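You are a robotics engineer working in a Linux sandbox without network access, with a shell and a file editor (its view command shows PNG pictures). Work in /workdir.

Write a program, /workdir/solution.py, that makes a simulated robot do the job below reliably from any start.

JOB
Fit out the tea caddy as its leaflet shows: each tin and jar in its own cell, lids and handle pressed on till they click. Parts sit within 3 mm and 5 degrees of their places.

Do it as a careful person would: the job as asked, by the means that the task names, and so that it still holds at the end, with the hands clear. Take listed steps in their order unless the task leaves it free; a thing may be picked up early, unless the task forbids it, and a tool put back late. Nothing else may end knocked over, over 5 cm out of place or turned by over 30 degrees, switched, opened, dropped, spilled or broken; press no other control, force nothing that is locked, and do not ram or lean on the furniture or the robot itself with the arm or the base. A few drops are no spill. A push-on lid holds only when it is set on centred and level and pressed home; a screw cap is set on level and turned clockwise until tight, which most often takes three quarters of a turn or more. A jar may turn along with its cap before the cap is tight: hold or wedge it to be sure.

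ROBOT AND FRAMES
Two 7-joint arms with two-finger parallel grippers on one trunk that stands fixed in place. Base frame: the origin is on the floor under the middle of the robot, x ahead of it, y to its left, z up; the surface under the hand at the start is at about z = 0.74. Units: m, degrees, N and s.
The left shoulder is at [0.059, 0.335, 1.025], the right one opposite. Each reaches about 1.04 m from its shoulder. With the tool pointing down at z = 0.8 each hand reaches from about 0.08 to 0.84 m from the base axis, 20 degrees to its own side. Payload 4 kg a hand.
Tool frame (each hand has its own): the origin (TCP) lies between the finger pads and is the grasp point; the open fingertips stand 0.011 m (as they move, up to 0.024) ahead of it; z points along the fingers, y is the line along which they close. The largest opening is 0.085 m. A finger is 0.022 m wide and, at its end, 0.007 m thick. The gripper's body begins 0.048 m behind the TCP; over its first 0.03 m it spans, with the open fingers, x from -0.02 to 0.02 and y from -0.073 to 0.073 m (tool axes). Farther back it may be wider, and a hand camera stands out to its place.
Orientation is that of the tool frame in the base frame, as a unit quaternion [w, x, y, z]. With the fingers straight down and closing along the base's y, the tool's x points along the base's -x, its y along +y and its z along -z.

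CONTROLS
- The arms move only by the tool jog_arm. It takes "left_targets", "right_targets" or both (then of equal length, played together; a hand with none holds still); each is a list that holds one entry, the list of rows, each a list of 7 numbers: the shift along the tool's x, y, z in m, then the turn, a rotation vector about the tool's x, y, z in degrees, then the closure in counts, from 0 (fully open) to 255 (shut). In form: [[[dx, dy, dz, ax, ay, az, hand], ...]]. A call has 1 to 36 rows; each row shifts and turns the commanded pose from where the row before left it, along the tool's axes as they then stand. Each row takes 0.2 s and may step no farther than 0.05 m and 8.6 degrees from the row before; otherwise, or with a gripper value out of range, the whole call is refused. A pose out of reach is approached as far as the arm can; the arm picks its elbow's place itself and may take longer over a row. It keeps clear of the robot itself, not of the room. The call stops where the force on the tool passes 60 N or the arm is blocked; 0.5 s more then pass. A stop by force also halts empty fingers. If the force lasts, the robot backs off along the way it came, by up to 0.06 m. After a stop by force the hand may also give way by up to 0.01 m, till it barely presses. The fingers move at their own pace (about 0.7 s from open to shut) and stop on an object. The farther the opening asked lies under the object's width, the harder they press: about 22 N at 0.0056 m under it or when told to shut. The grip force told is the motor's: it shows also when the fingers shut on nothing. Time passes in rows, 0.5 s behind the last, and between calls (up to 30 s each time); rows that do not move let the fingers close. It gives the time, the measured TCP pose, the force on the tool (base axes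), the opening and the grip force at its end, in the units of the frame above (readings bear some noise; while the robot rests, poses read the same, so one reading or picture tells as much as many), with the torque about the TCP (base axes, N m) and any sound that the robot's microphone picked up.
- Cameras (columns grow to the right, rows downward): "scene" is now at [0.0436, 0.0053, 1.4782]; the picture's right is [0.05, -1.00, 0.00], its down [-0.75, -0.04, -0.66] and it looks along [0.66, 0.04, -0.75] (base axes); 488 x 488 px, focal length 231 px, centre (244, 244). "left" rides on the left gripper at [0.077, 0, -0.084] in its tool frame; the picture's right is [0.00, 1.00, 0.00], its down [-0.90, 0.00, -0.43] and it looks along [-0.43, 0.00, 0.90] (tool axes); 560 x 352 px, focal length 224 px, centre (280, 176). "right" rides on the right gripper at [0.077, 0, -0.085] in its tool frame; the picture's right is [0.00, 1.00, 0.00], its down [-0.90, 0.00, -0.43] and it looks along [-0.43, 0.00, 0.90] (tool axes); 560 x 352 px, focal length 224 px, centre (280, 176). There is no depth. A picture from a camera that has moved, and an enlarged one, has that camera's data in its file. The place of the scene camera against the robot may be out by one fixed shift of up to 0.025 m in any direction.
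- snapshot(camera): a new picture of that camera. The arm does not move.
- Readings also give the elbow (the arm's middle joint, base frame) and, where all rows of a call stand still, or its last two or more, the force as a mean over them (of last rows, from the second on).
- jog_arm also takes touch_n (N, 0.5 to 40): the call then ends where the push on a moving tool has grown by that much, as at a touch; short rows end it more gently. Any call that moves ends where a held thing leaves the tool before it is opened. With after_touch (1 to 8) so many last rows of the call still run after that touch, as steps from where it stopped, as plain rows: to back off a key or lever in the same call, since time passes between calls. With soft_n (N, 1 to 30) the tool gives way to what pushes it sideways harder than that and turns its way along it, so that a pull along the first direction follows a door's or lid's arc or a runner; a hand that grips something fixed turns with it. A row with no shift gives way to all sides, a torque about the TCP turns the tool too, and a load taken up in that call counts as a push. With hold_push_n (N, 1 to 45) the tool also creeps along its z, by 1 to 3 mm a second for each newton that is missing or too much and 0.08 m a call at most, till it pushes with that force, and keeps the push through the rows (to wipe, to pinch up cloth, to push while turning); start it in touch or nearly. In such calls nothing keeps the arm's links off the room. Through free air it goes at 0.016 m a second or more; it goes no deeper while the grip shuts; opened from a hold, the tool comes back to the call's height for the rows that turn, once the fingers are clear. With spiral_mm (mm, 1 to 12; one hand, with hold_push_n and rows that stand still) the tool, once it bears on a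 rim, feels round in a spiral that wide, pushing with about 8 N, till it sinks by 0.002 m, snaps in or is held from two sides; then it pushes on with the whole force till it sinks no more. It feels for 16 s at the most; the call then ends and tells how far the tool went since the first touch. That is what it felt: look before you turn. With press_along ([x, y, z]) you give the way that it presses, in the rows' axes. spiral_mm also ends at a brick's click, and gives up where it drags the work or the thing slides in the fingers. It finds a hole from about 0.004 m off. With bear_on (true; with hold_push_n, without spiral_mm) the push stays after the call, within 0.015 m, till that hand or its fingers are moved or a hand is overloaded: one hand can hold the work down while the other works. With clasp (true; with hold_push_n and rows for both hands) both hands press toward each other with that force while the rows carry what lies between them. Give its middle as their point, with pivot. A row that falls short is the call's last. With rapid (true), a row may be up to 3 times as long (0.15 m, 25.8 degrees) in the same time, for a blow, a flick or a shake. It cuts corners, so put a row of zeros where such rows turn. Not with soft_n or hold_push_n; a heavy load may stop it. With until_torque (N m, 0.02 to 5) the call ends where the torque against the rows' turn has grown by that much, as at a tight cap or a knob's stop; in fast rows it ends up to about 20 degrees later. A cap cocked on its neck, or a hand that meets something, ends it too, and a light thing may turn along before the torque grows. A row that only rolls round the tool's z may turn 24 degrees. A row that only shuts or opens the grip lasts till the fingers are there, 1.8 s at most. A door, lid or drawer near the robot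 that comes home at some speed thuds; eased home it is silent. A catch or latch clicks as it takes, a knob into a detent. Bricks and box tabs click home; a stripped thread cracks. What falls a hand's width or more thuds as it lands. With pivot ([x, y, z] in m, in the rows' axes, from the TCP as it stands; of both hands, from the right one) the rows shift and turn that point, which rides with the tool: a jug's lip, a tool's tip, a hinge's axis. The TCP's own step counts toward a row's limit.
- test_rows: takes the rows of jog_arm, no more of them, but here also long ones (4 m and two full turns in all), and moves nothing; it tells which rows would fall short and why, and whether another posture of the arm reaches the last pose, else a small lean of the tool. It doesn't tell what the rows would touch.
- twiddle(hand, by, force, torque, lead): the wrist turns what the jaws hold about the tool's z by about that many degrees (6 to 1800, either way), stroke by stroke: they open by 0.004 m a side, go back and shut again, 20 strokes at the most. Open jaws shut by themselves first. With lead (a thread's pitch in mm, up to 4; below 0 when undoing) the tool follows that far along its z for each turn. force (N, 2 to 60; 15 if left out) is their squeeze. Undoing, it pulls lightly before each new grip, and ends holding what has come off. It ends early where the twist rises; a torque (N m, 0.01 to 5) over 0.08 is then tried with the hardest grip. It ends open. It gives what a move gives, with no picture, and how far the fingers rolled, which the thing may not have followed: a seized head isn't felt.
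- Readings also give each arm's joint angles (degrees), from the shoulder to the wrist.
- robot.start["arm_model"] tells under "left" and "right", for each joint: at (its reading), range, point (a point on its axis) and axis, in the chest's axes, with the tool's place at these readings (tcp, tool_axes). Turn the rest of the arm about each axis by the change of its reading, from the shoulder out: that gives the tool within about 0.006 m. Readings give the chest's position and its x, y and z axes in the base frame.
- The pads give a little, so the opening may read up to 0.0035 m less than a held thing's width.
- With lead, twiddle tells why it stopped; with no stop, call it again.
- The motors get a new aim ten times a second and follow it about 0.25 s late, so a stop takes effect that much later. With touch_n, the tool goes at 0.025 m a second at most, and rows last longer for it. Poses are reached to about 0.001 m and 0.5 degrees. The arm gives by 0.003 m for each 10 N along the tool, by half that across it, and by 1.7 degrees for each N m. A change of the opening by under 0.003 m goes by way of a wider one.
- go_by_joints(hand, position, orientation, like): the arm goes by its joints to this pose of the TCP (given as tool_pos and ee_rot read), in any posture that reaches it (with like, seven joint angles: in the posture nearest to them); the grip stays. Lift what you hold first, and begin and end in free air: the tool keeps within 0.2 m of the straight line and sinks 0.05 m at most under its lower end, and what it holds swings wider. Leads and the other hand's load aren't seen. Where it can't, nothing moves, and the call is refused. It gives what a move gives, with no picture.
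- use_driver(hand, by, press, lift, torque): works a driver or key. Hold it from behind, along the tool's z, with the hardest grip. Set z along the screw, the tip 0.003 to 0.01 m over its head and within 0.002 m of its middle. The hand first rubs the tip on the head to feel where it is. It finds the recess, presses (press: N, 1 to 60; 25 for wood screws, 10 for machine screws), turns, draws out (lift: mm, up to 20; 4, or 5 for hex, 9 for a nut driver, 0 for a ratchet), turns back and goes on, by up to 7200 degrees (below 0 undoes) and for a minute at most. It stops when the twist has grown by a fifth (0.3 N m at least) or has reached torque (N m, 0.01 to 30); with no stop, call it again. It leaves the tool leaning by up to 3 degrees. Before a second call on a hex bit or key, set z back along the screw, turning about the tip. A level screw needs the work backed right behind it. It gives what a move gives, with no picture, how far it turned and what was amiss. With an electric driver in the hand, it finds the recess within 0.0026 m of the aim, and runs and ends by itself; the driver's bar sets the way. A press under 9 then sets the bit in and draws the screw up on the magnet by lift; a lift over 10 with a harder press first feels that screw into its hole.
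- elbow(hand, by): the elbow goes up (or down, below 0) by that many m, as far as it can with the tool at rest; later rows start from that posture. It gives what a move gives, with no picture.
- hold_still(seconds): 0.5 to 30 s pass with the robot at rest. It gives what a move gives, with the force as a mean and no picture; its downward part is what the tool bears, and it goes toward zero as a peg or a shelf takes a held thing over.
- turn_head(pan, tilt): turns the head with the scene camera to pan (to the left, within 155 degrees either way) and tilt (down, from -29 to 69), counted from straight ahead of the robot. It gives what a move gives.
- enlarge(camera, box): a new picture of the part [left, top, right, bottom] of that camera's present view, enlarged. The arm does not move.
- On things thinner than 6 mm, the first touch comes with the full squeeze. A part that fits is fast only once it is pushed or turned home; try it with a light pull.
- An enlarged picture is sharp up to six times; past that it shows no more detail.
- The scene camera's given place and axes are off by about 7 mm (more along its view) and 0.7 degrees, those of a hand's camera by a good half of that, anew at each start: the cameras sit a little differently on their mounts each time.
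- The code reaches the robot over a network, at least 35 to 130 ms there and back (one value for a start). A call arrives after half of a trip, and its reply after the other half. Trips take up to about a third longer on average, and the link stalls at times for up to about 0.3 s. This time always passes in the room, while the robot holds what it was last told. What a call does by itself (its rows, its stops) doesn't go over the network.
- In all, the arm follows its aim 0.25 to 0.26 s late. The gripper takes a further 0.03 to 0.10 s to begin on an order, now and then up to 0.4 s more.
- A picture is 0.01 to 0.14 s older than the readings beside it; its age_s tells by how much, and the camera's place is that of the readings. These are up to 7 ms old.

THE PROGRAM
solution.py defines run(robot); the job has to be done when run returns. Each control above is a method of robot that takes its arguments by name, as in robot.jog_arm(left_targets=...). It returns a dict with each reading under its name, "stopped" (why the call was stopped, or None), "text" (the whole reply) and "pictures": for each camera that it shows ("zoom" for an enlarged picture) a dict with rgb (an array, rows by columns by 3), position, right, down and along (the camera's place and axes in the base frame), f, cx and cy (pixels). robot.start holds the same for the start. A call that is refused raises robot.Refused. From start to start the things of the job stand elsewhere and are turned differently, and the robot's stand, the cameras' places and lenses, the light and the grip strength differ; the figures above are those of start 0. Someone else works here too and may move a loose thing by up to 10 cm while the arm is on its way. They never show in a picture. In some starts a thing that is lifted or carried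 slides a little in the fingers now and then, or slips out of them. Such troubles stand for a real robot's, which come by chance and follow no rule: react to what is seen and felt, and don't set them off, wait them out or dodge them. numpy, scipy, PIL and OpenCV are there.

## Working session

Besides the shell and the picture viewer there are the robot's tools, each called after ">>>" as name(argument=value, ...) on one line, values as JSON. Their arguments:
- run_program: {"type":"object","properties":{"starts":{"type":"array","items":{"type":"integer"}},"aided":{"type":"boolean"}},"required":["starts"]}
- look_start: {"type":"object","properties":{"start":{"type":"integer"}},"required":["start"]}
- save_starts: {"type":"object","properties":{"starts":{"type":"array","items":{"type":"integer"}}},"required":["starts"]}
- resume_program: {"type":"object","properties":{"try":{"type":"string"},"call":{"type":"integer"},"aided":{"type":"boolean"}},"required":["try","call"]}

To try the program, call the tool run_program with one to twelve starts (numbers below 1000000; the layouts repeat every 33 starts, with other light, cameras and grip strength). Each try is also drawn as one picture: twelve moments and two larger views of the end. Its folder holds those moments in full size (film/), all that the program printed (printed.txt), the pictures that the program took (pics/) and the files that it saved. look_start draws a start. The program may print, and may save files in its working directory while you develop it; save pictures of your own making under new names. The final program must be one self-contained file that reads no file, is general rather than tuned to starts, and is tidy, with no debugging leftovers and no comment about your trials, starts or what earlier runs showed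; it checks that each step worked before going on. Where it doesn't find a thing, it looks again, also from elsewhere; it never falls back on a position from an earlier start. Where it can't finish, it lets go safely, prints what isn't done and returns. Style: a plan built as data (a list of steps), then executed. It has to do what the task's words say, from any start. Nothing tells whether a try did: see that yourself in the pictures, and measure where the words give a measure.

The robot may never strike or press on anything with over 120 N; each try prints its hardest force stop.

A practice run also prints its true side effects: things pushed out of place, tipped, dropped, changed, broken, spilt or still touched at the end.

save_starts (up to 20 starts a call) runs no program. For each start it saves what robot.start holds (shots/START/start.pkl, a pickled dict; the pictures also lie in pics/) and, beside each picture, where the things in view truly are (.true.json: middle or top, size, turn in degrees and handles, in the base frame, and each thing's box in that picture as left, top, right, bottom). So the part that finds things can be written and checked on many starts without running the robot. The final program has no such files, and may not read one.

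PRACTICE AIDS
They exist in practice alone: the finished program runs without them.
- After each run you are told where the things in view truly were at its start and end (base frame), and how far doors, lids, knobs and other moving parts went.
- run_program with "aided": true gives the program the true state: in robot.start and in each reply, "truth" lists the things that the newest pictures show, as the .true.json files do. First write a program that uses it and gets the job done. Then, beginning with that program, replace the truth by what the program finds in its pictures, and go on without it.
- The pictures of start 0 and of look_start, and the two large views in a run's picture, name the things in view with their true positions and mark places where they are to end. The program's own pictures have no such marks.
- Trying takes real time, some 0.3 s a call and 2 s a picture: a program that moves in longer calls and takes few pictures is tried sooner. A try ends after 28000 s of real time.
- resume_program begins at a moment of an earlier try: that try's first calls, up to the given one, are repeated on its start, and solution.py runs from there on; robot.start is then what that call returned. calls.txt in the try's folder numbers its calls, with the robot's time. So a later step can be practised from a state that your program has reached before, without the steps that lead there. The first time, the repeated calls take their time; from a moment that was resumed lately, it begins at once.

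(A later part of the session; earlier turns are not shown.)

```bash
cd /workdir; ls; wc -l src/*.py; cat src/00_head.py src/10_geometry.py src/20_things.py
```

```text
bench.py
cl.sh
dev
dl.sh
exp
fl.sh
ft.py
holds.py
judge.py
lib.py
log.txt
mk.sh
mont.py
off.py
old
pics
res.py
runs
shots
show.py
sl.sh
solution.py
src
st.sh
start0
sub.py
t1.py
t10.py
t11.py
t12.py
t13.py
t14.py
t15.py
t16.py
t17.py
t18.py
t19.py
t2.py
t20.py
t21.py
t22.py
t23.py
t24.py
t25.py
t26.py
t27.py
t28.py
t29.py
t3.py
t30.py
t31.py
t32.py
t33.py
t34.py
t35.py
t36.py
t37.py
t38.py
t39.py
t4.py
t40.py
t41.py
t42.py
t43.py
t44.py
t45.py
t46.py
t47.py
t48.py
t49.py
t5.py
t50.py
t51.py
t52.py
t53.py
t54.py
t55.py
t56.py
t57.py
t6.py
t7.py
t8.py
t9.py
tab.py
tr.py
v
    11 src/00_head.py
   169 src/10_geometry.py
   182 src/20_things.py
   342 src/30_vision.py
   240 src/40_robot.py
   535 src/50_world.py
   255 src/60_grasps.py
   152 src/65_hands.py
   214 src/70_steps.py
  2100 total
import copy
import itertools
from collections import Counter
from contextlib import suppress
from dataclasses import dataclass, replace
from functools import lru_cache

import cv2
import numpy as np
from numpy.linalg import inv, norm
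from scipy.spatial.transform import Rotation

# ---------------------------------------------------------------- geometry
# Poses are 4 x 4 matrices in the base frame, lengths are in m and angles in degrees.

UP = np.array([0.0, 0.0, 1.0])
FINGERS_DOWN = np.diag([1.0, -1.0, -1.0])


def pose(position=(0, 0, 0), rotation=np.eye(3)):
    matrix = np.eye(4)
    matrix[:3, :3], matrix[:3, 3] = rotation, position
    return matrix


def turn(x=0.0, y=0.0, z=0.0):
    """The rotation matrix of a rotation vector."""
    return cv2.Rodrigues(np.radians([x, y, z]))[0]


def turn_vector(rotation):
    return Rotation.from_matrix(rotation[:3, :3]).as_rotvec(degrees=True)


def upright(position, yaw=0.0):
    return pose(position, turn(z=yaw))


def shifted(frame, shift):
    return pose(frame[:3, 3] + shift, frame[:3, :3])


def apply(frame, points):
    return np.asarray(points, float) @ frame[:3, :3].T + frame[:3, 3]


def unit(vectors):
    return vectors / np.maximum(norm(vectors, axis=-1, keepdims=True), 1e-12)


def wrap(angle):
    return (angle + 180.0) % 360.0 - 180.0


def bearing(vector):
    return np.degrees(np.arctan2(vector[1], vector[0]))


def swing(start, end):
    """The rotation vector of the shortest turn from one direction to another."""
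    axis = np.cross(start, end)
    return unit(axis) * np.degrees(np.arctan2(norm(axis), np.dot(start, end)))


def lean(frame):
    """How far the frame's z axis is from the vertical."""
    return norm(swing(UP, frame[:3, 2]))


def tool_axes(heading, pitch=0.0, roll=0.0):
    """Fingers down with the camera's side toward `heading`; a pitch swings the tips to that side."""
    return turn(z=heading) @ FINGERS_DOWN @ turn(x=roll) @ turn(y=pitch)


def heading_and_swing(frame):
    tilt = swing(-UP, frame[:3, 2])
    return bearing(turn(*tilt).T @ frame[:3, 0]), tilt


def axes_along(direction):
    return turn(*swing(UP, unit(direction))) if unit(direction)[2] > -0.999 else FINGERS_DOWN


def spread(start, end, spacing, least=2):
    return np.linspace(start, end, max(least, int(norm(np.subtract(end, start)) / spacing) + 2))


def circle(count):
    angles = np.arange(count) * 2 * np.pi / count
    return np.stack([np.cos(angles), np.sin(angles), np.zeros(count)], 1)


def box_edges(low, high):
    corners = [np.where(pick, high, low) for pick in itertools.product((0, 1), repeat=3)]
    return [(a, b) for a, b in itertools.combinations(corners, 2) if np.count_nonzero(a != b) == 1]


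def rectangle(half_x, half_y, z):
    corners = [np.array([x * half_x, y * half_y, z]) for x, y in ((1, 1), (-1, 1), (-1, -1), (1, -1))]
    return list(zip(corners, corners[1:] + corners[:1]))


class Solids:
    """A set of boxes and cylinders, for hidden lines and for clearances. Sets are joined by +."""

    def __init__(self, frames=(), halves=(), rounds=(), wire=()):
        self.frames = np.reshape(frames, (-1, 4, 4))
        self.halves = np.reshape(halves, (-1, 3))
        self.rounds = np.array(rounds, bool)
        self.wire = np.reshape(wire, (-1, 3))

    @staticmethod
    def box(corner, opposite):
        low, high = np.minimum(corner, opposite), np.maximum(corner, opposite)
        wire = np.vstack([spread(a, b, 0.008) for a, b in box_edges(low, high)])
        return Solids(pose((low + high) / 2), (high - low) / 2, [False], wire)

    @staticmethod
    def rod(start, end, radius):
        start, end = np.array(start, float), np.array(end, float)
        frame, half = pose((start + end) / 2, axes_along(end - start)), norm(end - start) / 2
        ring = circle(max(6, int(radius * 700))) * radius
        wire = np.vstack([ring + UP * z for z in spread(-half, half, max(0.008, radius))])
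        return Solids(frame, (radius, radius, half), [True], apply(frame, wire))

    def __add__(self, other):
        return join([self, other])

    def moved(self, frame):
        return Solids(frame @ self.frames, self.halves, self.rounds, apply(frame, self.wire))

    def only(self, keep):
        return Solids(self.frames[keep], self.halves[keep], self.rounds[keep])

    def bounds(self):
        extent = np.einsum("nij,nj->ni", np.abs(self.frames[:, :3, :3]), self.halves)
        return self.frames[:, :3, 3] - extent, self.frames[:, :3, 3] + extent

    def local(self, points):
        return (np.asarray(points)[None] - self.frames[:, None, :3, 3]) @ self.frames[:, :3, :3]

    def distances(self, points):
        """The signed distance of each point from each solid."""
        local = self.local(points)
        out = np.abs(local) - self.halves[:, None]
        out[self.rounds, :, 0] = norm(local[self.rounds, :, :2], axis=2) - self.halves[self.rounds, :1]
        out[self.rounds, :, 1] = -1.0
        return norm(np.maximum(out, 0), axis=2) + np.minimum(out.max(2), 0)

    def gap(self, other, enough):
        """The least distance between the two sets, as far as it is under `enough`."""
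        (low, high), (other_low, other_high) = self.bounds(), other.bounds()
        near = np.all((low[:, None] < other_high + enough) & (high[:, None] > other_low - enough), 2)
        least = enough
        for solids, wire in ((self.only(near.any(1)), other.wire), (other.only(near.any(0)), self.wire)):
            if len(solids.frames):
                low, high = solids.bounds()
                close = wire[np.all((wire > low.min(0) - enough) & (wire < high.max(0) + enough), 1)]
                least = min(least, solids.distances(close).min(initial=enough))
        return least

    def hide(self, eye, points, grow=0.0):
        """Which of the points are out of the eye's sight."""
        origin = self.local([eye])
        ray = self.local(points) - origin
        ray[np.abs(ray) < 1e-9] = 1e-9
        halves = np.maximum(self.halves + grow, 1e-5)[:, None]
        middle, span = -origin / ray, halves / np.abs(ray)
        enter, leave = middle - span, middle + span
        square = (ray[..., :2] ** 2).sum(2)
        middle = -(ray * origin)[..., :2].sum(2) / square
        inside = middle ** 2 - ((origin[..., :2] ** 2).sum(2) - halves[..., 0] ** 2) / square
        span = np.sign(inside) * np.sqrt(np.abs(inside))
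        enter[self.rounds, :, 0], leave[self.rounds, :, 0] = (middle - span)[self.rounds], (middle + span)[self.rounds]
        enter, leave = enter.max(2), leave.min(2)
        return ((enter < leave) & (enter < 1) & (leave > 0)).any(0)


def join(sets):
    return Solids(*map(np.concatenate, zip(*(vars(solids).values() for solids in sets))))


# ---------------------------------------------------------------- the things

TABLE = 0.740
TRAY_FLOOR, TRAY_RIM, TRAY_HALF = 0.005, 0.011, (0.1255, 0.147)
CADDY_FLOOR, CADDY_RIM = 0.010, 0.0418
CELL_PITCH, SOCKET_X = 0.059, 0.131
HANDLE_BAR, HANDLE_PIN = 0.135, 0.019


class Kind:
    """A shape, in a frame whose origin is the middle of its foot.

    Its edges are straight lines (start, end), level rings (centre, radius) and the outlines of
    barrels (start, end, radius). Its colour shows in the bands (height, radius) or at the spots.
    """

    def __init__(self, solids, lines=(), rings=(), barrels=(), bands=(), spots=()):
        self.solids, self.bands, self.spots = solids, bands, np.reshape(spots, (-1, 3))
        self.barrels = [(np.array(start), np.array(end), radius) for start, end, radius in barrels]
        self.height = solids.wire[:, 2].max()
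        self.fixed = [self.line(a, b) for a, b in lines]
        for centre, radius in rings:
            spokes = circle(max(12, int(radius * 2000)))
            self.fixed.append(np.hstack([centre + spokes * radius, np.cross(UP, spokes)]))

    @staticmethod
    def line(start, end):
        along = np.subtract(end, start)
        ends = spread(start, end, np.clip(norm(along) / 8, 0.003, 0.007))
        return np.hstack([(ends[1:] + ends[:-1]) / 2, np.tile(unit(along), (len(ends) - 1, 1))])

    def resting(self, rotation):
        """The frame in which it lies, turned like that, on the level with its middle over the origin."""
        middle = rotation @ UP * self.height / 2
        return pose((-middle[0], -middle[1], -(self.solids.wire @ rotation[2]).min()), rotation)

    def skin(self, eye):
        """Points at which that eye may see its colour."""
        spokes = np.array([turn(z=bearing(eye) + angle)[:, 0] for angle in range(-50, 51, 10)])
        bands = self.bands if abs(unit(eye)[2]) < 0.9 else []
        return np.vstack([self.spots] + [UP * z + spokes * radius for z, radius in bands])

    def edges(self, eye):
        """Points on the edges as they are for that eye, and the edges' directions there."""
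        parts = list(self.fixed)
        for start, end, radius in self.barrels:
            aside = np.cross(unit(end - start), eye - start)
            if norm(aside) > 2 * radius:
                near = radius / norm(aside)
                toward = np.cross(unit(aside), unit(end - start))
                for side in (-1, 1):
                    out = radius * (near * toward + side * np.sqrt(1 - near ** 2) * unit(aside))
                    parts.append(self.line(start + out, end + out))
        return np.hsplit(np.vstack(parts), 2)


@dataclass(eq=False)
class Thing:
    name: str
    kind: Kind
    frame: np.ndarray

    @property
    def middle(self):
        return apply(self.frame, UP * self.kind.height / 2)

    @property
    def solids(self):
        return self.kind.solids.moved(self.frame)

    @property
    def flat(self):
        return not self.kind.bands

    def turned_over(self):
        return replace(self, frame=self.frame @ pose(UP * self.kind.height, turn(x=180)))


def nearest_first(things, point):
    return sorted(things, key=lambda thing: norm(thing.middle - point))


def turned_kind(sections, rings, plain):
    """A round thing, from its sections (foot, top, radius), its rings (height, radius) and its plain heights."""
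    barrels = [(UP * foot, UP * top, radius) for foot, top, radius in sections]
    bands = [(z, radius) for z in plain for foot, top, radius in sections if foot < z < top]
    return Kind(join(Solids.rod(*barrel) for barrel in barrels), (), [(UP * z, r) for z, r in rings], barrels, bands)


def walls(outer, inner, rim):
    ends = [Solids.box((side * inner[0], -outer[1], 0), (side * outer[0], outer[1], rim)) for side in (-1, 1)]
    sides = [Solids.box((-outer[0], side * inner[1], 0), (outer[0], side * outer[1], rim)) for side in (-1, 1)]
    return join(ends + sides)


def caddy_kind():
    outer, inner, slot = (0.124, 0.06525), (0.1155, 0.0565), (0.0031, 0.0042)
    lines = rectangle(*outer, CADDY_RIM) + rectangle(*outer, 0.0025) + rectangle(*inner, CADDY_RIM)
    lines += [(a * [1, 1, 0], a) for a, _ in rectangle(*outer, CADDY_RIM)]
    for x, side, y in itertools.product((-CELL_PITCH, 0, CELL_PITCH), (-1, 1), (-1, 1)):
        lines.append([(x + side * slot[0], y * (inner[1] + depth), CADDY_RIM) for depth in (0, slot[1])])
    sockets = [((x, 0, 0.014), (x, 0, CADDY_RIM), 0.008) for x in (-SOCKET_X, SOCKET_X)]
    rings = [(top, radius) for _, top, _ in sockets for radius in (0.008, 0.0042)]
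    return Kind(walls(outer, inner, CADDY_RIM) + join(Solids.rod(*s) for s in sockets), lines, rings)


def divider_kind(length, notches, open_side):
    low, high = np.array([-length / 2, -0.0024, 0.0002]), np.array([length / 2, 0.0024, 0.0398])
    lines = box_edges(low, high)
    for x, side, y in itertools.product(notches, (-0.003, 0.003), (low[1], high[1])):
        lines.append([(x + side, y, z) for z in (0.02, open_side)])
    spots = list(itertools.product(np.linspace(-0.43, 0.43, 10) * length, (low[1], high[1]), (0.008, 0.02, 0.032)))
    return Kind(Solids.box(low, high), lines, spots=spots)


def handle_kind():
    bend = 0.025
    arc = [(SOCKET_X - bend + bend * np.sin(a), 0, HANDLE_BAR - bend + bend * np.cos(a))
           for a in np.linspace(0, np.pi / 2, 5)]
    way = [(0.05, 0, HANDLE_BAR), *arc, (SOCKET_X, 0, HANDLE_PIN + 0.004), (SOCKET_X, 0, HANDLE_PIN), (SOCKET_X, 0, 0)]
    radii = [0.004] * 6 + [0.0067, 0.0038]
    barrels = [((-0.042, 0, HANDLE_BAR), (0.042, 0, HANDLE_BAR), 0.0102)]
    for side in (-1, 1):
        points = np.multiply(way, (side, 1, 1))
        barrels += [*zip(points, points[1:], radii), ((side * 0.042, 0, HANDLE_BAR), points[0], 0.009)]
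    rings = [((x, 0, HANDLE_PIN + 0.002), 0.0067) for x in (-SOCKET_X, SOCKET_X)]
    spots = [circle(8)[:, ::-1] * 0.0102 + (x, 0, HANDLE_BAR) for x in np.linspace(-0.035, 0.035, 8)]
    return Kind(join(Solids.rod(*barrel) for barrel in barrels), rings=rings, barrels=barrels, spots=spots)


def tray_kind():
    outer, inner = TRAY_HALF, np.subtract(TRAY_HALF, 0.0045)
    lines = rectangle(*outer, 0.001) + rectangle(*outer, TRAY_RIM)
    lines += rectangle(*inner, TRAY_RIM) + rectangle(*inner, TRAY_FLOOR)
    return Kind(walls(outer, inner, TRAY_RIM), lines)


def leaflet_kind():
    """A board that leans back on its stand, with its printed plan; the origin lies under its upper edge."""
    face = pose((-0.0715, 0, 0.133), turn(y=-61.7))
    lines = rectangle(0.1505, 0.21, 0) + [np.add(side, (-0.1052, -0.1, 0)) for side in rectangle(0.0348, 0.0654, 0)]
    board = Solids.box((-0.15, -0.21, 0), (0.15, 0.21, -0.06)).moved(face)
    return Kind(board + Solids.box((-0.14, -0.21, 0), (0.07, 0.21, 0.002)), [apply(face, line) for line in lines])


CADDY, HANDLE, TRAY, LEAFLET = caddy_kind(), handle_kind(), tray_kind(), leaflet_kind()
CADDY_BOTTOM = Solids.box((-0.124, -0.065, -0.1), (0.124, 0.065, CADDY_FLOOR)).only([0])
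TRAY_BOTTOM = Solids.box((*np.negative(TRAY_HALF), -0.1), (*TRAY_HALF, TRAY_FLOOR)).only([0])
SHORT_DIVIDER = divider_kind(0.120, [0], 0.04)
LONG_DIVIDER = divider_kind(0.238, [-CELL_PITCH, 0, CELL_PITCH], 0)
DIVIDERS = (LONG_DIVIDER, SHORT_DIVIDER)
TIN_BODY, TIN_PLAIN = (0, 0.0713, 0.0243), (0.01, 0.016, 0.022, 0.028, 0.034, 0.047, 0.053, 0.059)
TIN = turned_kind([TIN_BODY, (0.0713, 0.083, 0.0226)],
                  [(0.0015, 0.0243), (0.0723, 0.0226), (0.083, 0.0207)], TIN_PLAIN)
LIDDED_TIN = turned_kind([TIN_BODY, (0.072, 0.0872, 0.0251)],
                         [(0.0015, 0.0243), (0.072, 0.0251), (0.0872, 0.0246)], TIN_PLAIN)
JAR = turned_kind([(0, 0.054, 0.0243), (0.054, 0.0715, 0.0211)],
                  [(0.0014, 0.0243), (0.0572, 0.0211), (0.0713, 0.0208), (0.0718, 0.0136)],
                  (0.01, 0.015, 0.02, 0.058, 0.062, 0.066))
LID = turned_kind([(0, 0.0152, 0.0251)], [(0, 0.0251), (0, 0.0223), (0.0152, 0.0246)], (0.005, 0.008, 0.011, 0.014))

# The rack holds the handle and, in slots before it, the dividers. It is given in the standing handle's frame.
RACK_TOP = 0.016
RACK = Kind(Solids.box((-0.128, 0.027, 0), (0.128, 0.055, RACK_TOP))
            + Solids.box((-0.082, 0.07, 0), (0.082, 0.2, RACK_TOP))
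            + join(Solids.rod((x, 0, 0), (x, 0, 0.02), 0.01) for x in (-SOCKET_X, SOCKET_X)))
RACK_PLACES = [("handle", HANDLE, pose()), ("long divider", LONG_DIVIDER, upright((0, 0.041, 0.001)))] + [
    ("short divider", SHORT_DIVIDER, upright((x, 0.135, 0.001), 90)) for x in (-0.06, 0, 0.06)]

# The ways in which a thing may come to rest after a fall, other than those in which it is put out.
FALLEN = {TIN: [turn(y=90)], LIDDED_TIN: [turn(y=90)], JAR: [turn(y=90)], LID: [turn(x=180), turn(y=90)],
          SHORT_DIVIDER: [turn(x=90), turn()], LONG_DIVIDER: [turn(x=90), turn()], HANDLE: [turn(x=88)]}
LEANING = {SHORT_DIVIDER: [turn(x=45)], LONG_DIVIDER: [turn(x=45)], HANDLE: [turn(x=73), turn(x=101)]}

# The colours of the things, as shares of the trays' white.
FLAT_COLOURS = {SHORT_DIVIDER: (0.8, 0.7, 0.54), LONG_DIVIDER: (0.8, 0.7, 0.54), HANDLE: (0.43, 0.28, 0.21)}
COLOURS = {"black tea": (TIN, (0.6, 0.23, 0.19)), "green tea": (TIN, (0.23, 0.36, 0.2)),
           "mint tea": (TIN, (0.22, 0.49, 0.51)), "lemon tea": (TIN, (0.69, 0.54, 0.14)),
           "coffee": (JAR, (0.32, 0.24, 0.18)), "cocoa": (JAR, (0.37, 0.25, 0.43)),
           "sugar": (JAR, (0.79, 0.78, 0.8)), "honey": (JAR, (0.76, 0.47, 0.18)), "lid": (LID, (0.54, 0.37, 0.12))}
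```

```bash
cd /workdir; cat src/40_robot.py src/50_world.py
```

```text
# ---------------------------------------------------------------- the robot

UPPER_ARM, FOREARM, WRIST = 0.4208, 0.3144, 0.3095
FULL_OPENING = 0.085
ROWS_PER_CALL = 36
SLACK = 4               # degrees by which a planned pose may be corrected past the limits it was planned in


class Trouble(Exception):
    """A step did not go as planned and has to be tried afresh."""


class NoWay(Trouble):
    """A move was not begun, as there is no way for it."""


def finger_tip(opening):
    """How far the fingertips stand ahead of the TCP."""
    return np.sqrt(0.057 ** 2 - (opening / 2 - 0.0055) ** 2) - 0.0324


@lru_cache(maxsize=None)
def gripper(opening):
    """The hand with its camera and wrist, in the tool frame."""
    half, tip = opening / 2, finger_tip(opening)

    def link(start, end, half_width, radius):
        along = np.subtract(end, start)
        solid = Solids.box((-half_width, -radius, -radius / 2), (half_width, radius, norm(along) + radius / 2))
        return solid.moved(pose((0, *start), turn(x=-np.degrees(np.arctan2(*along)))))

    knuckle = (0.057 + 0.13 * half, -0.055 - 0.63 * half)
    finger = (Solids.box((-0.011, half, tip), (0.011, half + 0.007, tip - 0.0375))
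              + Solids.box((-0.0075, half + 0.007, tip - 0.004), (0.0075, half + 0.014, tip - 0.04))
              + Solids.box((-0.0135, half + 0.004, tip - 0.037), (0.0135, half + 0.03, tip - 0.053))
              + link((half + 0.026, tip - 0.046), knuckle, 0.016, 0.007)
              + link(knuckle, (0.031, -0.085), 0.012, 0.007)
              + link((half + 0.007, tip - 0.04), (0.013, -0.077), 0.0195, 0.005))
    return (finger + finger.moved(upright((0, 0, 0), 180))
            + Solids.box((-0.02, -0.022, -0.048), (0.02, 0.022, -0.078))
            + Solids.box((-0.03, -0.042, -0.074), (0.03, 0.042, -0.098))
            + Solids.box((-0.058, -0.019, -0.078), (-0.03, 0.019, -0.116))
            + Solids.box((0.061, -0.013, -0.087), (0.097, 0.013, -0.11))
            + Solids.box((0.035, -0.045, -0.134), (0.082, 0.045, -0.163))
            + Solids.rod((0, 0, -0.09), (0, 0, -0.15), 0.038)
            + Solids.rod((0, 0, -0.15), (0, 0, -WRIST - 0.045), 0.046))


class Arm:
    def __init__(self, rig, side):
        self.rig, self.side = rig, side
        self.sign = 1 if side == "left" else -1
        self.shoulder = np.add(rig.readings["chest position"], rig.readings["arm_model"][side]["point"][1])
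        self.aim, self.closure = self.pose, 0
        self.camera = Camera(side, rig.readings["pictures"][side], self.pose, (0.005,) * 3 + (0.5,) * 3)
        self.held, self.hold, self.mishaps, self.way_out = None, None, 0, []
        self.rest = pose((0.45, 0.48 * self.sign, 1.07), tool_axes(60 * self.sign))

    def read(self, name):
        return self.rig.readings[f"{self.side}_{name}"]

    @property
    def other(self):
        return self.rig.left if self is self.rig.right else self.rig.right

    @property
    def pose(self):
        return pose(self.read("tool_pos"), Rotation.from_quat(np.roll(self.read("ee_rot"), -1)).as_matrix())

    @property
    def solids(self):
        wrist, elbow = apply(self.pose, -WRIST * UP), self.read("elbow")
        return (gripper(round(float(self.read("grip_width")), 3)).moved(self.pose)
                + Solids.rod(self.shoulder, elbow, 0.055) + Solids.rod(elbow, wrist, 0.055))

    @property
    def empty(self):
        return self.read("grip_width") < 0.6 * self.hold.width

    def hand(self):
        """The gripper as it stands, with its load, in the tool frame."""
        fingers = gripper(round(float(self.read("grip_width")), 3))
        return fingers + self.held.kind.solids.moved(self.hold.frame) if self.held else fingers

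    def joints(self, frame):
        """The joint angles for a pose with the elbow straight up, signed as for the right arm."""
        wrist = apply(frame, -WRIST * UP) - self.shoulder
        span = np.clip(norm(wrist), UPPER_ARM - FOREARM + 1e-6, UPPER_ARM + FOREARM - 1e-6)
        rise = np.degrees(np.arcsin(unit(wrist)[2]))
        at_shoulder, at_wrist = (np.degrees(np.arccos((span ** 2 + a ** 2 - b ** 2) / (2 * span * a)))
                                 for a, b in ((UPPER_ARM, FOREARM), (FOREARM, UPPER_ARM)))
        forearm = turn(z=bearing(wrist)) @ turn(y=90 - rise + at_wrist)
        hand = forearm.T @ frame[:3, :3]
        roll, bend, twist = -bearing(hand[:, 2]), np.degrees(np.arccos(np.clip(hand[2, 2], -1, 1))), bearing(hand[2])
        return np.array([bearing(wrist), 90 - rise - at_shoulder, 0, at_shoulder + at_wrist, roll, bend, twist])

    def reaches(self, frame, slack=0):
        azimuth, _, _, elbow, roll, bend, twist = self.joints(frame)
        return min(54 - abs(elbow - 76), 95 - abs(roll), 44 - abs(bend - 64), 145 - abs(twist),
                   55 - abs(azimuth * self.sign + 15)) > -slack

    def strain(self, frame):
        """A cost that grows toward the limits of reach."""
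        _, _, _, elbow, roll, bend, twist = self.joints(frame)
        return (twist / 135) ** 4 + (roll / 90) ** 4 + ((bend - 64) / 42) ** 8 + ((elbow - 76) / 52) ** 8

    def drawn_in(self, frame, pull=0.0):
        """The pose drawn toward the shoulder by that much, or by the nearest length that leaves it in reach."""
        inward = unit((self.shoulder - frame[:3, 3]) * [1, 1, 0])
        frames = [shifted(frame, inward * (pull + more / 100)) for more in sorted(range(-20, 31), key=abs)]
        return next(filter(self.reaches, frames), frames[0])

    def eye(self, frame):
        return apply(frame, self.camera.mount[:3, 3])

    def viewpoint(self, target, twist, pitch, distance):
        """A pose from which the camera looks at the target."""
        axes = tool_axes(bearing(target - self.shoulder) + twist, pitch)
        return self.drawn_in(pose(target - axes @ apply(self.camera.mount, UP * distance), axes))

    def way_to(self, goal, step, start=None):
        """Poses on the straight way from the present aim to the goal, turning the way the wrist allows."""
        start = self.aim if start is None else start
        (heading, tilt), (end_heading, end_tilt) = heading_and_swing(start), heading_and_swing(goal)
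        sweep = wrap(end_heading - heading)
        here, there = self.joints(start), self.joints(goal)
        twist = -self.sign * self.read("joint angles")[6]
        winding = (there[0] + there[6]) - (here[0] + twist + wrap(here[6] - twist))
        sweep += 360 * np.round((winding - sweep) / 360)
        count = max(norm(goal[:3, 3] - start[:3, 3]) / step, (abs(sweep) + norm(end_tilt - tilt)) / 8)
        return [pose(start[:3, 3] + share * (goal - start)[:3, 3],
                     turn(*(tilt + share * (end_tilt - tilt))) @ tool_axes(heading + share * sweep))
                for share in np.linspace(0, 1, int(count) + 2)]

    def targets(self, way):
        steps = (inv(a) @ b for a, b in zip(way, way[1:]))
        rows = [[*step[:3, 3].tolist(), *turn_vector(step).tolist(), self.closure] for step in steps]
        return {f"{self.side}_targets": [rows]}

    def follow(self, way, **options):
        """Goes along the poses. Tells whether a touch ended the way, and keeps track of the commanded pose."""
        for first in range(0, len(way) - 1, ROWS_PER_CALL):
            part = way[first:first + ROWS_PER_CALL + 1]
            reply = self.rig.call("jog_arm", **self.targets(part), **options)
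            stop, self.aim = reply["stopped"] or "", self.pose
            if self.held and self.empty:
                raise Trouble(f"the {self.held.name} slipped out of the hand")
            if any("out of reach" in key for key in reply):
                raise Trouble(f"the {self.side} arm fell short")
            if "touch_n" in options and "row's line" in stop:
                start, along = part[0][:3, 3], unit((part[-1] - part[0])[:3, 3])
                self.aim = pose(start + along * ((self.pose[:3, 3] - start) @ along), part[-1][:3, :3])
                return True
            if stop:
                raise Trouble(f"the {self.side} arm was stopped: {stop}")
            if "hold_push_n" not in options:
                self.aim = part[-1]
        return False

    def move(self, goal, step=0.04):
        """A move through free air. What is left of the way shows how far the tracked aim is off."""
        self.follow(self.way_to(goal, step))
        self.aim = pose(goal[:3, 3] + 0.4 * (self.pose - goal)[:3, 3],
                        turn(*0.4 * turn_vector(self.pose @ inv(goal))) @ goal[:3, :3])

    def leave(self):
        """Goes what is left of the way out, which is noted wherever the hand goes in among things."""
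        while self.way_out:
            self.move(self.way_out[0], 0.008)
            self.way_out.pop(0)

    def feel(self, goal, force, step=0.004):
        return self.follow(self.way_to(goal, step), touch_n=force)

    def lower(self, height, force):
        return self.feel(shifted(self.aim, UP * (height - self.aim[2, 3])), force, 0.002)

    def cross(self, goal):
        """A move of any length, by the joints where rows would run into a joint's limit."""
        way = self.way_to(goal, 0.045)
        rows = self.targets(way[:-1:len(way) // ROWS_PER_CALL + 1] + [goal])
        if len(way) > 5 and any("fall short" in key for key in self.rig.call("test_rows", **rows)):
            self.go_by_joints(goal)
        if not np.allclose(goal, self.aim, atol=0.002):
            self.move(goal, 0.045)

    def go_by_joints(self, goal):
        """A move that ends with the elbow straight up."""
        like = self.joints(goal) * np.where(np.arange(7) % 2, 1, -self.sign)
        self.rig.call("go_by_joints", hand=self.side, position=goal[:3, 3].tolist(), like=like.tolist(),
                      orientation=np.roll(Rotation.from_matrix(goal[:3, :3]).as_quat(), 1).tolist())
        self.aim = self.pose

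    def rummage(self, radius):
        """Bears down lightly and circles outward, so that the held thing drops into its opening."""
        spiral = [turn(z=51 * k) @ (radius * (0.3 + 0.7 * k / 23), 0, 0) for k in range(24)]
        way = [self.aim] + [shifted(self.aim, shift) for shift in spiral] + [self.aim]
        self.follow(way, hold_push_n=2, press_along=(-self.aim[2, :3]).tolist())

    def grip(self, opening):
        self.closure = int(np.interp(opening, [0, 0.0185, 0.049, 0.0686, FULL_OPENING], [255, 200, 110, 50, 0]))
        self.follow([self.aim, self.aim])


class Rig:
    """The robot with its latest readings."""

    def __init__(self, robot):
        self.robot, self.readings, self.sounds = robot, dict(robot.start), []
        self.arms = self.left, self.right = Arm(self, "left"), Arm(self, "right")
        self.head = Camera("scene", self.readings["pictures"]["scene"], pose(), (0.02,) * 3 + (0.8,) * 3)

    def call(self, control, **arguments):
        try:
            reply = getattr(self.robot, control)(**arguments)
        except self.robot.Refused as refusal:
            raise NoWay(f"{control} was refused: {refusal}")
        self.readings.update(reply)
        if reply.get("heard"):
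            self.sounds.append(str(reply["heard"]))
        for arm in self.arms:
            if arm.held:
                arm.held.frame = arm.pose @ arm.hold.frame
        return reply

    def turn_head(self, pan, tilt):
        self.call("turn_head", pan=pan, tilt=tilt)
        self.head.mount = shot_frame(self.call("snapshot", camera="scene")["pictures"]["scene"])

    def clicks(self):
        return sum(sound.count("snap") + sound.count("click") for sound in self.sounds)

    def look(self, arm, points, margin=0.01):
        """A picture by that arm's camera, or by the head's, enlarged to the points."""
        camera, carrier = (arm.camera, arm.pose) if arm else (self.head, pose())
        box = camera.box_round(apply(inv(carrier), points), margin)
        reply = self.call("enlarge", camera=camera.name, box=box) if box else self.call("snapshot", camera=camera.name)
        return Picture(*reply["pictures"].values(), camera, join(arm.solids for arm in self.arms))


# ---------------------------------------------------------------- the world

# A way across is tried at these heights over its lower end, and drawn in toward the shoulder by these lengths.
RISES, PULLS = (0, 0.03, 0.06, 0.1, 0.15, 0.2), (0, 0.08, 0.16)
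# A hand's view is (twist, pitch, distance); those of the caddy also tell how far to aim beside its middle.
CADDY_VIEWS = [(-110, -10, 0.31, 0.05), (-40, 15, 0.36, -0.1), (35, 0, 0.24, 0.08), (115, -10, 0.33, -0.06)]
SEARCH_SPOTS = [(0.5, 0.3), (0.8, 0.33), (0.72, 0.05), (0.52, 0.05)]
SEARCH_VIEWS = [[(-60, 10, 0.33), (-20, 35, 0.33), (20, 30, 0.33), (60, 10, 0.33)],
                [(70, 0, 0.28), (40, 25, 0.28), (-40, 25, 0.28), (-70, 0, 0.28)]]
CLOSE_VIEWS = [(-75, -10, 0.27), (0, 15, 0.27), (75, -10, 0.27), (-40, 20, 0.33), (40, 20, 0.33), (0, 40, 0.36)]
HEAD_TURNS = [(10, 44), (-4, 54), (3, 49)]


def best_fitting(name, kind, frames, pictures, count):
    """Of the first frames, the one where that kind fits the pictures best, or None where none fits."""
    guesses = [Thing(name, kind, frame) for frame in itertools.islice(frames, count)]
    for guess in guesses:
        nudge(guess, pictures, slides(0.009, 0.003, (-2, 0, 2)), 0.003)
        fit([guess], pictures, STANDING)
    supports = [support(guess, pictures) for guess in guesses]
    return guesses[np.argmax(supports)] if max(supports, default=0) > 0.45 else None


def ratings_of(thing, pictures, others):
    """For each name that a thing of its kind may have, how well its shape and colour in the pictures suit it."""
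    shape, seen = support(thing, pictures, others), side_colours(thing, pictures, others)
    if thing.flat:
        return {thing.name: shape - 3 * max(0, colour_miss(seen, FLAT_COLOURS[thing.kind]) - 0.07)}
    return {name: shape + 0.06 - 1.3 * colour_miss(seen, colour)
            for name, (kind, colour) in COLOURS.items() if kind.bands == thing.kind.bands}


def resembles(thing, pictures, others):
    """Whether close pictures show the thing's shape and colour at its place."""
    colour, allowed = (FLAT_COLOURS[thing.kind], 0.08) if thing.flat else (COLOURS[thing.name][1], 0.14)
    return (exposure(thing, pictures, others) > 0.4 and support(thing, pictures, others) > 0.6
            and colour_miss(side_colours(thing, pictures, others), colour) < allowed)


def colours_at(points, pictures, others=Solids()):
    return np.vstack([picture.colours(picture.project(points))[picture.shows(points, others)] for picture in pictures])


def tray_colours(frame, pictures, others=Solids()):
    return colours_at(apply(frame, grid((-0.1, -0.12, TRAY_FLOOR), (0.1, 0.12, TRAY_FLOOR), 0.01)), pictures, others)


def paleness(colours):
    return (colours[:, 2] + 1) / (colours[:, 0] + 1)


def least_white(scene):
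    """The paleness above which something is white rather than wood, in the present light."""
    return 1.3 * np.median(paleness(colours_at(grid((0.25, -0.4, TABLE), (0.5, 0.5, TABLE), 0.02), scene)))
< truncated lines 297-530 >
..."
        back, middle = self.leaflet.frame[:2, 3]
        left = max(tray.middle[1] for tray in self.trays) + TRAY_HALF[1] + 0.1
        self.fence = (Solids.box((back + 0.065, -1, TABLE), (back + 0.2, 1, 1.6))
                      + Solids.box((back + 0.01, -1, TABLE + 0.298), (back + 0.2, middle - 0.28, 1.6))
                      + Solids.box((0, left, TABLE), (back + 0.2, left + 0.1, 1.6))).only([0, 1, 2])

    def find_front(self, pictures):
        """Turns the caddy's frame so that the side with the brass plate is its front."""
        plate = grid((-0.04, -0.0653, 0.014), (0.04, -0.0653, 0.03), 0.004)
        beside = plate * (0.5, 1, 1) + np.sign(plate + 1e-4) * (0.065, 0, 0)
        frames, shines = [self.caddy.frame @ upright((0, 0, 0), yaw) for yaw in (0, 180)], []
        for frame in frames:
            shine, weight = 0.03 * 0.33, 0.03
            for picture in pictures:
                facing = unit(picture.eye - apply(frame, plate.mean(0))) @ -frame[:3, 1]
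                patches = [points[picture.shows(points, own=self.caddy.solids)]
                           for points in (apply(frame, plate), apply(frame, beside))]
                if facing > 0.12 and min(map(len, patches)) > len(plate) / 2:
                    on, off = (np.median(picture.colours(picture.project(points))[:, 1]) + 5 for points in patches)
                    shine, weight = shine + facing ** 2 * np.log(on / off), weight + facing ** 2
            shines.append(shine / weight)
        if abs(shines[0] - shines[1]) < 0.12:
            raise Trouble("the caddy's front could not be told from its back")
        self.caddy.frame = frames[np.argmax(shines)]

    def balance_white(self, pictures, least):
        seen = np.vstack([tray_colours(tray.frame, pictures, self.solids()) for tray in self.trays])
        seen = seen[paleness(seen) > least]
        pictures[0].camera.white = np.median(seen, 0) if len(seen) > 30 else self.rig.head.white

    # ---- finding

    def search(self, scene=None):
        """Finds what is lost: with the head's camera, then with the hands' from other sides."""
        if not scene:
            scene = self.overview()
            self.review(scene)
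        for _ in range(2):
            self.detect(scene, 0.64)
        for arm in self.rig.arms:
            if self.lost and not arm.held:
                arm.grip(FULL_OPENING)
        news = [picture.since(before) for picture, before in zip(scene, self.first_scene)]
        self.detect_fallen(news, 0.15, also_below=True)
        self.detect_fallen(news, 0.5)
        self.detect_fallen(scene, 0.15)
        for views, arm in itertools.product(SEARCH_VIEWS, (self.rig.right, self.rig.left)):
            if self.lost:
                self.park()
                spots = [np.array([x, y * arm.sign, TABLE + 0.03]) for x, y in SEARCH_SPOTS]
                pictures = [picture for spot, view in zip(spots, views)
                            for picture in self.view(arm, spot, *view, [spot], 1)]
                self.detect(pictures, 0.56)
                self.detect_fallen(pictures, 0.35)

    def review(self, scene):
        """Follows the caddy and the rack to where they are now, and checks on all loose things."""
        if not self.measure(self.caddy, scene) and not self.follow(self.caddy, CADDY, scene):
            raise Trouble("the caddy is not in sight")
        self.check(self.loose, scene)
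        if any(thing.kind is HANDLE for thing in self.lost):
            self.follow(self.rack, HANDLE, scene)

    def follow(self, thing, kind, scene):
        """Moves the thing to where, some way off, the pictures show that kind. Tells whether they do."""
        place, yaws = thing.frame[:3, 3], bearing(thing.frame[:, 0]) + np.arange(-60, 61, 3)
        frames = matches(kind, scene, place - 0.13, place + 0.13, place[2], yaws, 0.005)
        found = best_fitting("", kind, frames, scene, 4)
        if found:
            self.shift(thing, found.frame)
        return bool(found)

    def detect(self, pictures, sure):
        """Looks in the pictures for the things that are lost, the tall ones first as they hide others."""
        for kinds in ((HANDLE,), DIVIDERS, (TIN, LIDDED_TIN, JAR), (LID,)):
            guesses = [guess for kind in kinds if any(thing.kind is kind for thing in self.lost)
                       for guess in self.guesses(kind, pictures)]
            ratings = {guess: self.rate(guess, pictures) for guess in guesses}
            while True:
                pairs = [(ratings[guess][thing.name], guess, thing) for guess in guesses for thing in self.lost
                         if thing.kind is guess.kind and self.suits(thing.name, ratings[guess])]
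                rating, best, thing = max(pairs, key=lambda pair: pair[0], default=(0, None, None))
                if rating < sure:
                    break
                self.regain(thing, best.frame)
                near = [guess for guess in guesses if norm(guess.middle - best.middle) < 0.16]
                ratings.update({guess: self.rate(guess, pictures) for guess in near})

    def suits(self, name, ratings):
        """Whether that name is rated clearly over those of the other lost things, and not under any."""
        lost = [thing.name for thing in self.lost]
        return name in ratings and all(ratings[name] > rating + (0.04 if other in lost else -0.03)
                                       for other, rating in ratings.items() if other != name)

    def guesses(self, kind, pictures):
        """Free places in sight where a thing of that kind may stand, and places just beside the likeliest."""
        if not kind.bands:
            return [Thing(name, kind, self.rack.frame @ place) for name, its, place in RACK_PLACES if its is kind]
        others, guesses = self.solids(), []
        for frame in itertools.islice(matches(kind, pictures, *self.table_corners(), TABLE + 0.002, [0], 0.004), 200):
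            guess = Thing("", kind, upright((*frame[:2, 3], self.floor(frame[:3, 3]))))
            if len(guesses) < 36 and self.vacant(guess, others, 0.01) and sights_of(guess, pictures, others):
                nudge(guess, pictures, slides(0.01, 0.002), 0.002, others)
                guesses.append(guess)
        return guesses + [replace(guess, frame=shifted(guess.frame, shift))
                          for guess in guesses[:3] for shift in circle(6) * 0.006]

    def vacant(self, guess, others, overlap):
        """Whether nothing that is known takes the guess's place."""
        return (all(norm(thing.middle - guess.middle) > 0.02 for thing in self.loose + self.seated)
                and (guess.flat or guess.solids.gap(others, 0.001) > -overlap))

    def rate(self, guess, pictures):
        """Fits a thing on its level to the pictures. Tells for each name how well shape and colour suit it."""
        others = self.solids()
        if not self.vacant(guess, others, 0.006):
            return {}
        fitted = replace(guess) if guess.flat else guess
        fit([fitted], pictures, STANDING, FINE[:3], others)
        distrust = 0.04 * sum(norm(place - guess.middle) < 0.01 for place in self.finds)
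        return {name: rating - distrust for name, rating in ratings_of(fitted, pictures, others).items()}

    def detect_fallen(self, pictures, reach, also_below=False):
        """Looks for each lost thing, lying or standing on anything, around where it was last or straight below."""
        for thing in [thing for thing in self.lost if thing.frame is not None]:
            guesses = self.fallen_guesses(thing, pictures, reach)
            apart = [guess for k, guess in enumerate(guesses)
                     if all(norm(guess.middle - other.middle) > 0.05 for other in guesses[:k])]
            below = [self.sunk(thing)] if also_below else []
            if found := next(filter(None, map(self.examine, apart[:1] + below + apart[1:3])), None):
                for pushed in [other for other in self.loose if other.solids.gap(found.solids, 0.001) < -0.004]:
                    self.lose(pushed)
                self.regain(thing, found.frame)

    def fallen_guesses(self, thing, pictures, reach):
        """Where and how the thing may lie, within reach of where it was; the likeliest first."""
        kind, others, guesses, ratings = thing.kind, self.solids(), [], {}
        low, high = (np.clip(thing.middle[:2] + side * reach, *self.table_corners()) for side in (-1, 1))
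        step = np.degrees(0.007 / norm(np.ptp(kind.solids.wire, axis=0) / 2))
        for rotation in FALLEN[kind] + (LEANING[kind] if thing.flat else [turn()]):
            yaws = [0] if abs(rotation[2, 2]) > 0.9 and not thing.flat else np.arange(0, 360, step)
            frames = matches(kind, pictures, low, high, TABLE + 0.01, yaws, 0.005, kind.resting(rotation))
            guesses += [self.bedded(replace(thing, frame=frame), pictures[0].eye)
                        for frame in itertools.islice(frames, int(100 * reach) + 3)]
        for guess in guesses:
            nudge(guess, pictures, slides(0.012, 0.003, (-step, -step / 2, 0, step / 2, step)), 0.003, others)
            fit([guess], pictures, STANDING, FINE[:3], others)
            shown = min(1, exposure(guess, pictures, others) / 0.45)
            ratings[guess] = ratings_of(guess, pictures, others)[thing.name] * shown
        return sorted((guess for guess in guesses if ratings[guess] > 0.35), key=ratings.get, reverse=True)

    def sunk(self, thing):
        """The thing, let straight down till it meets something."""
        room, sunk = self.solids() + self.ground(), replace(thing)
        while sunk.solids.gap(room, 0.001) > 0:
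            sunk.frame = shifted(sunk.frame, -0.002 * UP)
        return sunk

    def bedded(self, thing, eye):
        """The thing, moved along the line of sight to the lowest place where it lies free."""
        room, toward = self.immovables(), (eye - thing.middle) / (eye - thing.middle)[2]
        for rise in np.arange(-0.01, 0.1, 0.0025):
            raised = replace(thing, frame=shifted(thing.frame, toward * rise))
            if raised.solids.gap(room, 0.001) > -0.0015:
                return raised
        return thing

    def examine(self, guess):
        """Looks closely, from several sides, where a thing may have fallen. Gives it as it lies there, or None."""
        arm = min(self.rig.arms, key=lambda arm: norm(guess.middle - arm.shoulder))
        self.park(arm.other)
        views = (self.view(arm, guess.middle, *view, guess.solids.wire, 0.05) for view in CLOSE_VIEWS)
        pictures = list(itertools.islice(itertools.chain.from_iterable(views), 3))
        return self.lying(guess, pictures) if len(pictures) > 1 else None

    def lying(self, guess, pictures):
        """The thing as it best fits the pictures near the guess, at rest on something, or None."""
        others, room, worth = self.solids(), self.immovables(), {}
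        starts = [guess] + [start for picture in pictures for start in self.fallen_guesses(guess, [picture], 0.05)[:2]]
        for start in starts + [start.turned_over() for start in starts]:
            level, tilted = replace(start), replace(start)
            nudge(level, pictures, slides(0.021, 0.003, range(-8, 9, 2)), 0.003, others)
            fit([level], pictures, STANDING, others=others)
            fit_freely(tilted, pictures, others)
            for found, bonus in ((level, 4), (tilted, 0)):
                rests = found.solids.gap(room, 0.005) > -0.004 and found.solids.gap(room + others, 0.005) < 0.004
                if rests and resembles(found, pictures, others):
                    worth[found] = evidence(found, pictures, others) + bonus
        return max(worth, key=worth.get) if max(worth.values(), default=0) > 60 else None

    # ---- measuring

    def measure(self, thing, pictures, doubt=STANDING, moves=None, axes=np.eye(3)):
        """Corrects the thing's place by the pictures. Tells whether it is near there; None where that is left open."""
        others, stayed, moved = self.solids(thing), replace(thing), replace(thing)
        if sum(len(points) for _, points, _ in sights_of(thing, pictures, others)) < 40:
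            return None
        if thing.kind is HANDLE:
            rock(moved, pictures, 0.01 if thing in self.loose else HANDLE_BAR, others)
        nudge(moved, pictures, moves or slides(0.012, 0.002, range(-4, 5, 2) if thing.flat else [0]), 0.002, others)
        fit([moved], pictures, doubt, others=others, axes=axes)
        fit([stayed], pictures, np.multiply(doubt, 0.2), others=others, axes=axes)
        supports = [support(guess, pictures, others) for guess in (stayed, moved)]
        if max(supports) < 0.45:
            return False if max(supports) < 0.33 else None
        self.shift(thing, (moved if supports[1] > supports[0] + 0.04 else stayed).frame)
        return True

    def measure_hold(self, arm, pictures):
        """Corrects how the held thing sits between the pads, along which it may have slid."""
        found = self.measure_in_plane(arm.held, pictures, arm.pose[:3, :3])
        arm.hold = replace(arm.hold, frame=inv(arm.pose) @ arm.held.frame)
        return found

    def measure_in_plane(self, thing, pictures, axes):
        """Measures a thing that is free only in the x-z plane of the axes."""
        shifts = grid((-0.024, 0, -0.028), (0.024, 0, 0.028), 0.002) @ axes.T
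        turns = [turn(*axes[:, 1] * angle) for angle in range(-24, 25, 2)]
        doubt = (0.005, 0.002, 0.005, 5 if thing.kind is HANDLE else 1, 5, 1)
        return self.measure(thing, pictures, doubt, (shifts, turns), axes)

    def measure_across(self, thing, pictures):
        """Measures a divider only across its length, as its ends are easily mistaken for those of its slot."""
        axes = thing.frame[:3, :3]
        moves = grid((0, -0.012, 0), (0, 0.012, 0), 0.002) @ axes.T, [turn(z=yaw) for yaw in (-2, 0, 2)]
        return self.measure(thing, pictures, KNOWN[:1] + STANDING[1:], moves, axes)

    def check_caddy(self, pictures):
        if self.measure(self.caddy, pictures) is False:
            raise Trouble("the caddy is not where it was")

    def check(self, things, pictures):
        """Measures loose things. Gives those that now count as lost, and lids that are seen to lie the other way up."""
        changed = []
        for thing in nearest_first(things, pictures[0].eye):
            slotted = thing.kind in DIVIDERS and self.in_rack(thing)
            if (self.measure_across if slotted else self.measure)(thing, pictures) is False:
                self.lose(thing)
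                changed.append(thing)
            elif thing.kind is LID:
                over, others = thing.turned_over(), self.solids(thing)
                if evidence(over, pictures, others) > evidence(thing, pictures, others) + 14:
                    thing.frame = over.frame
                    changed.append(thing)
        return changed
```

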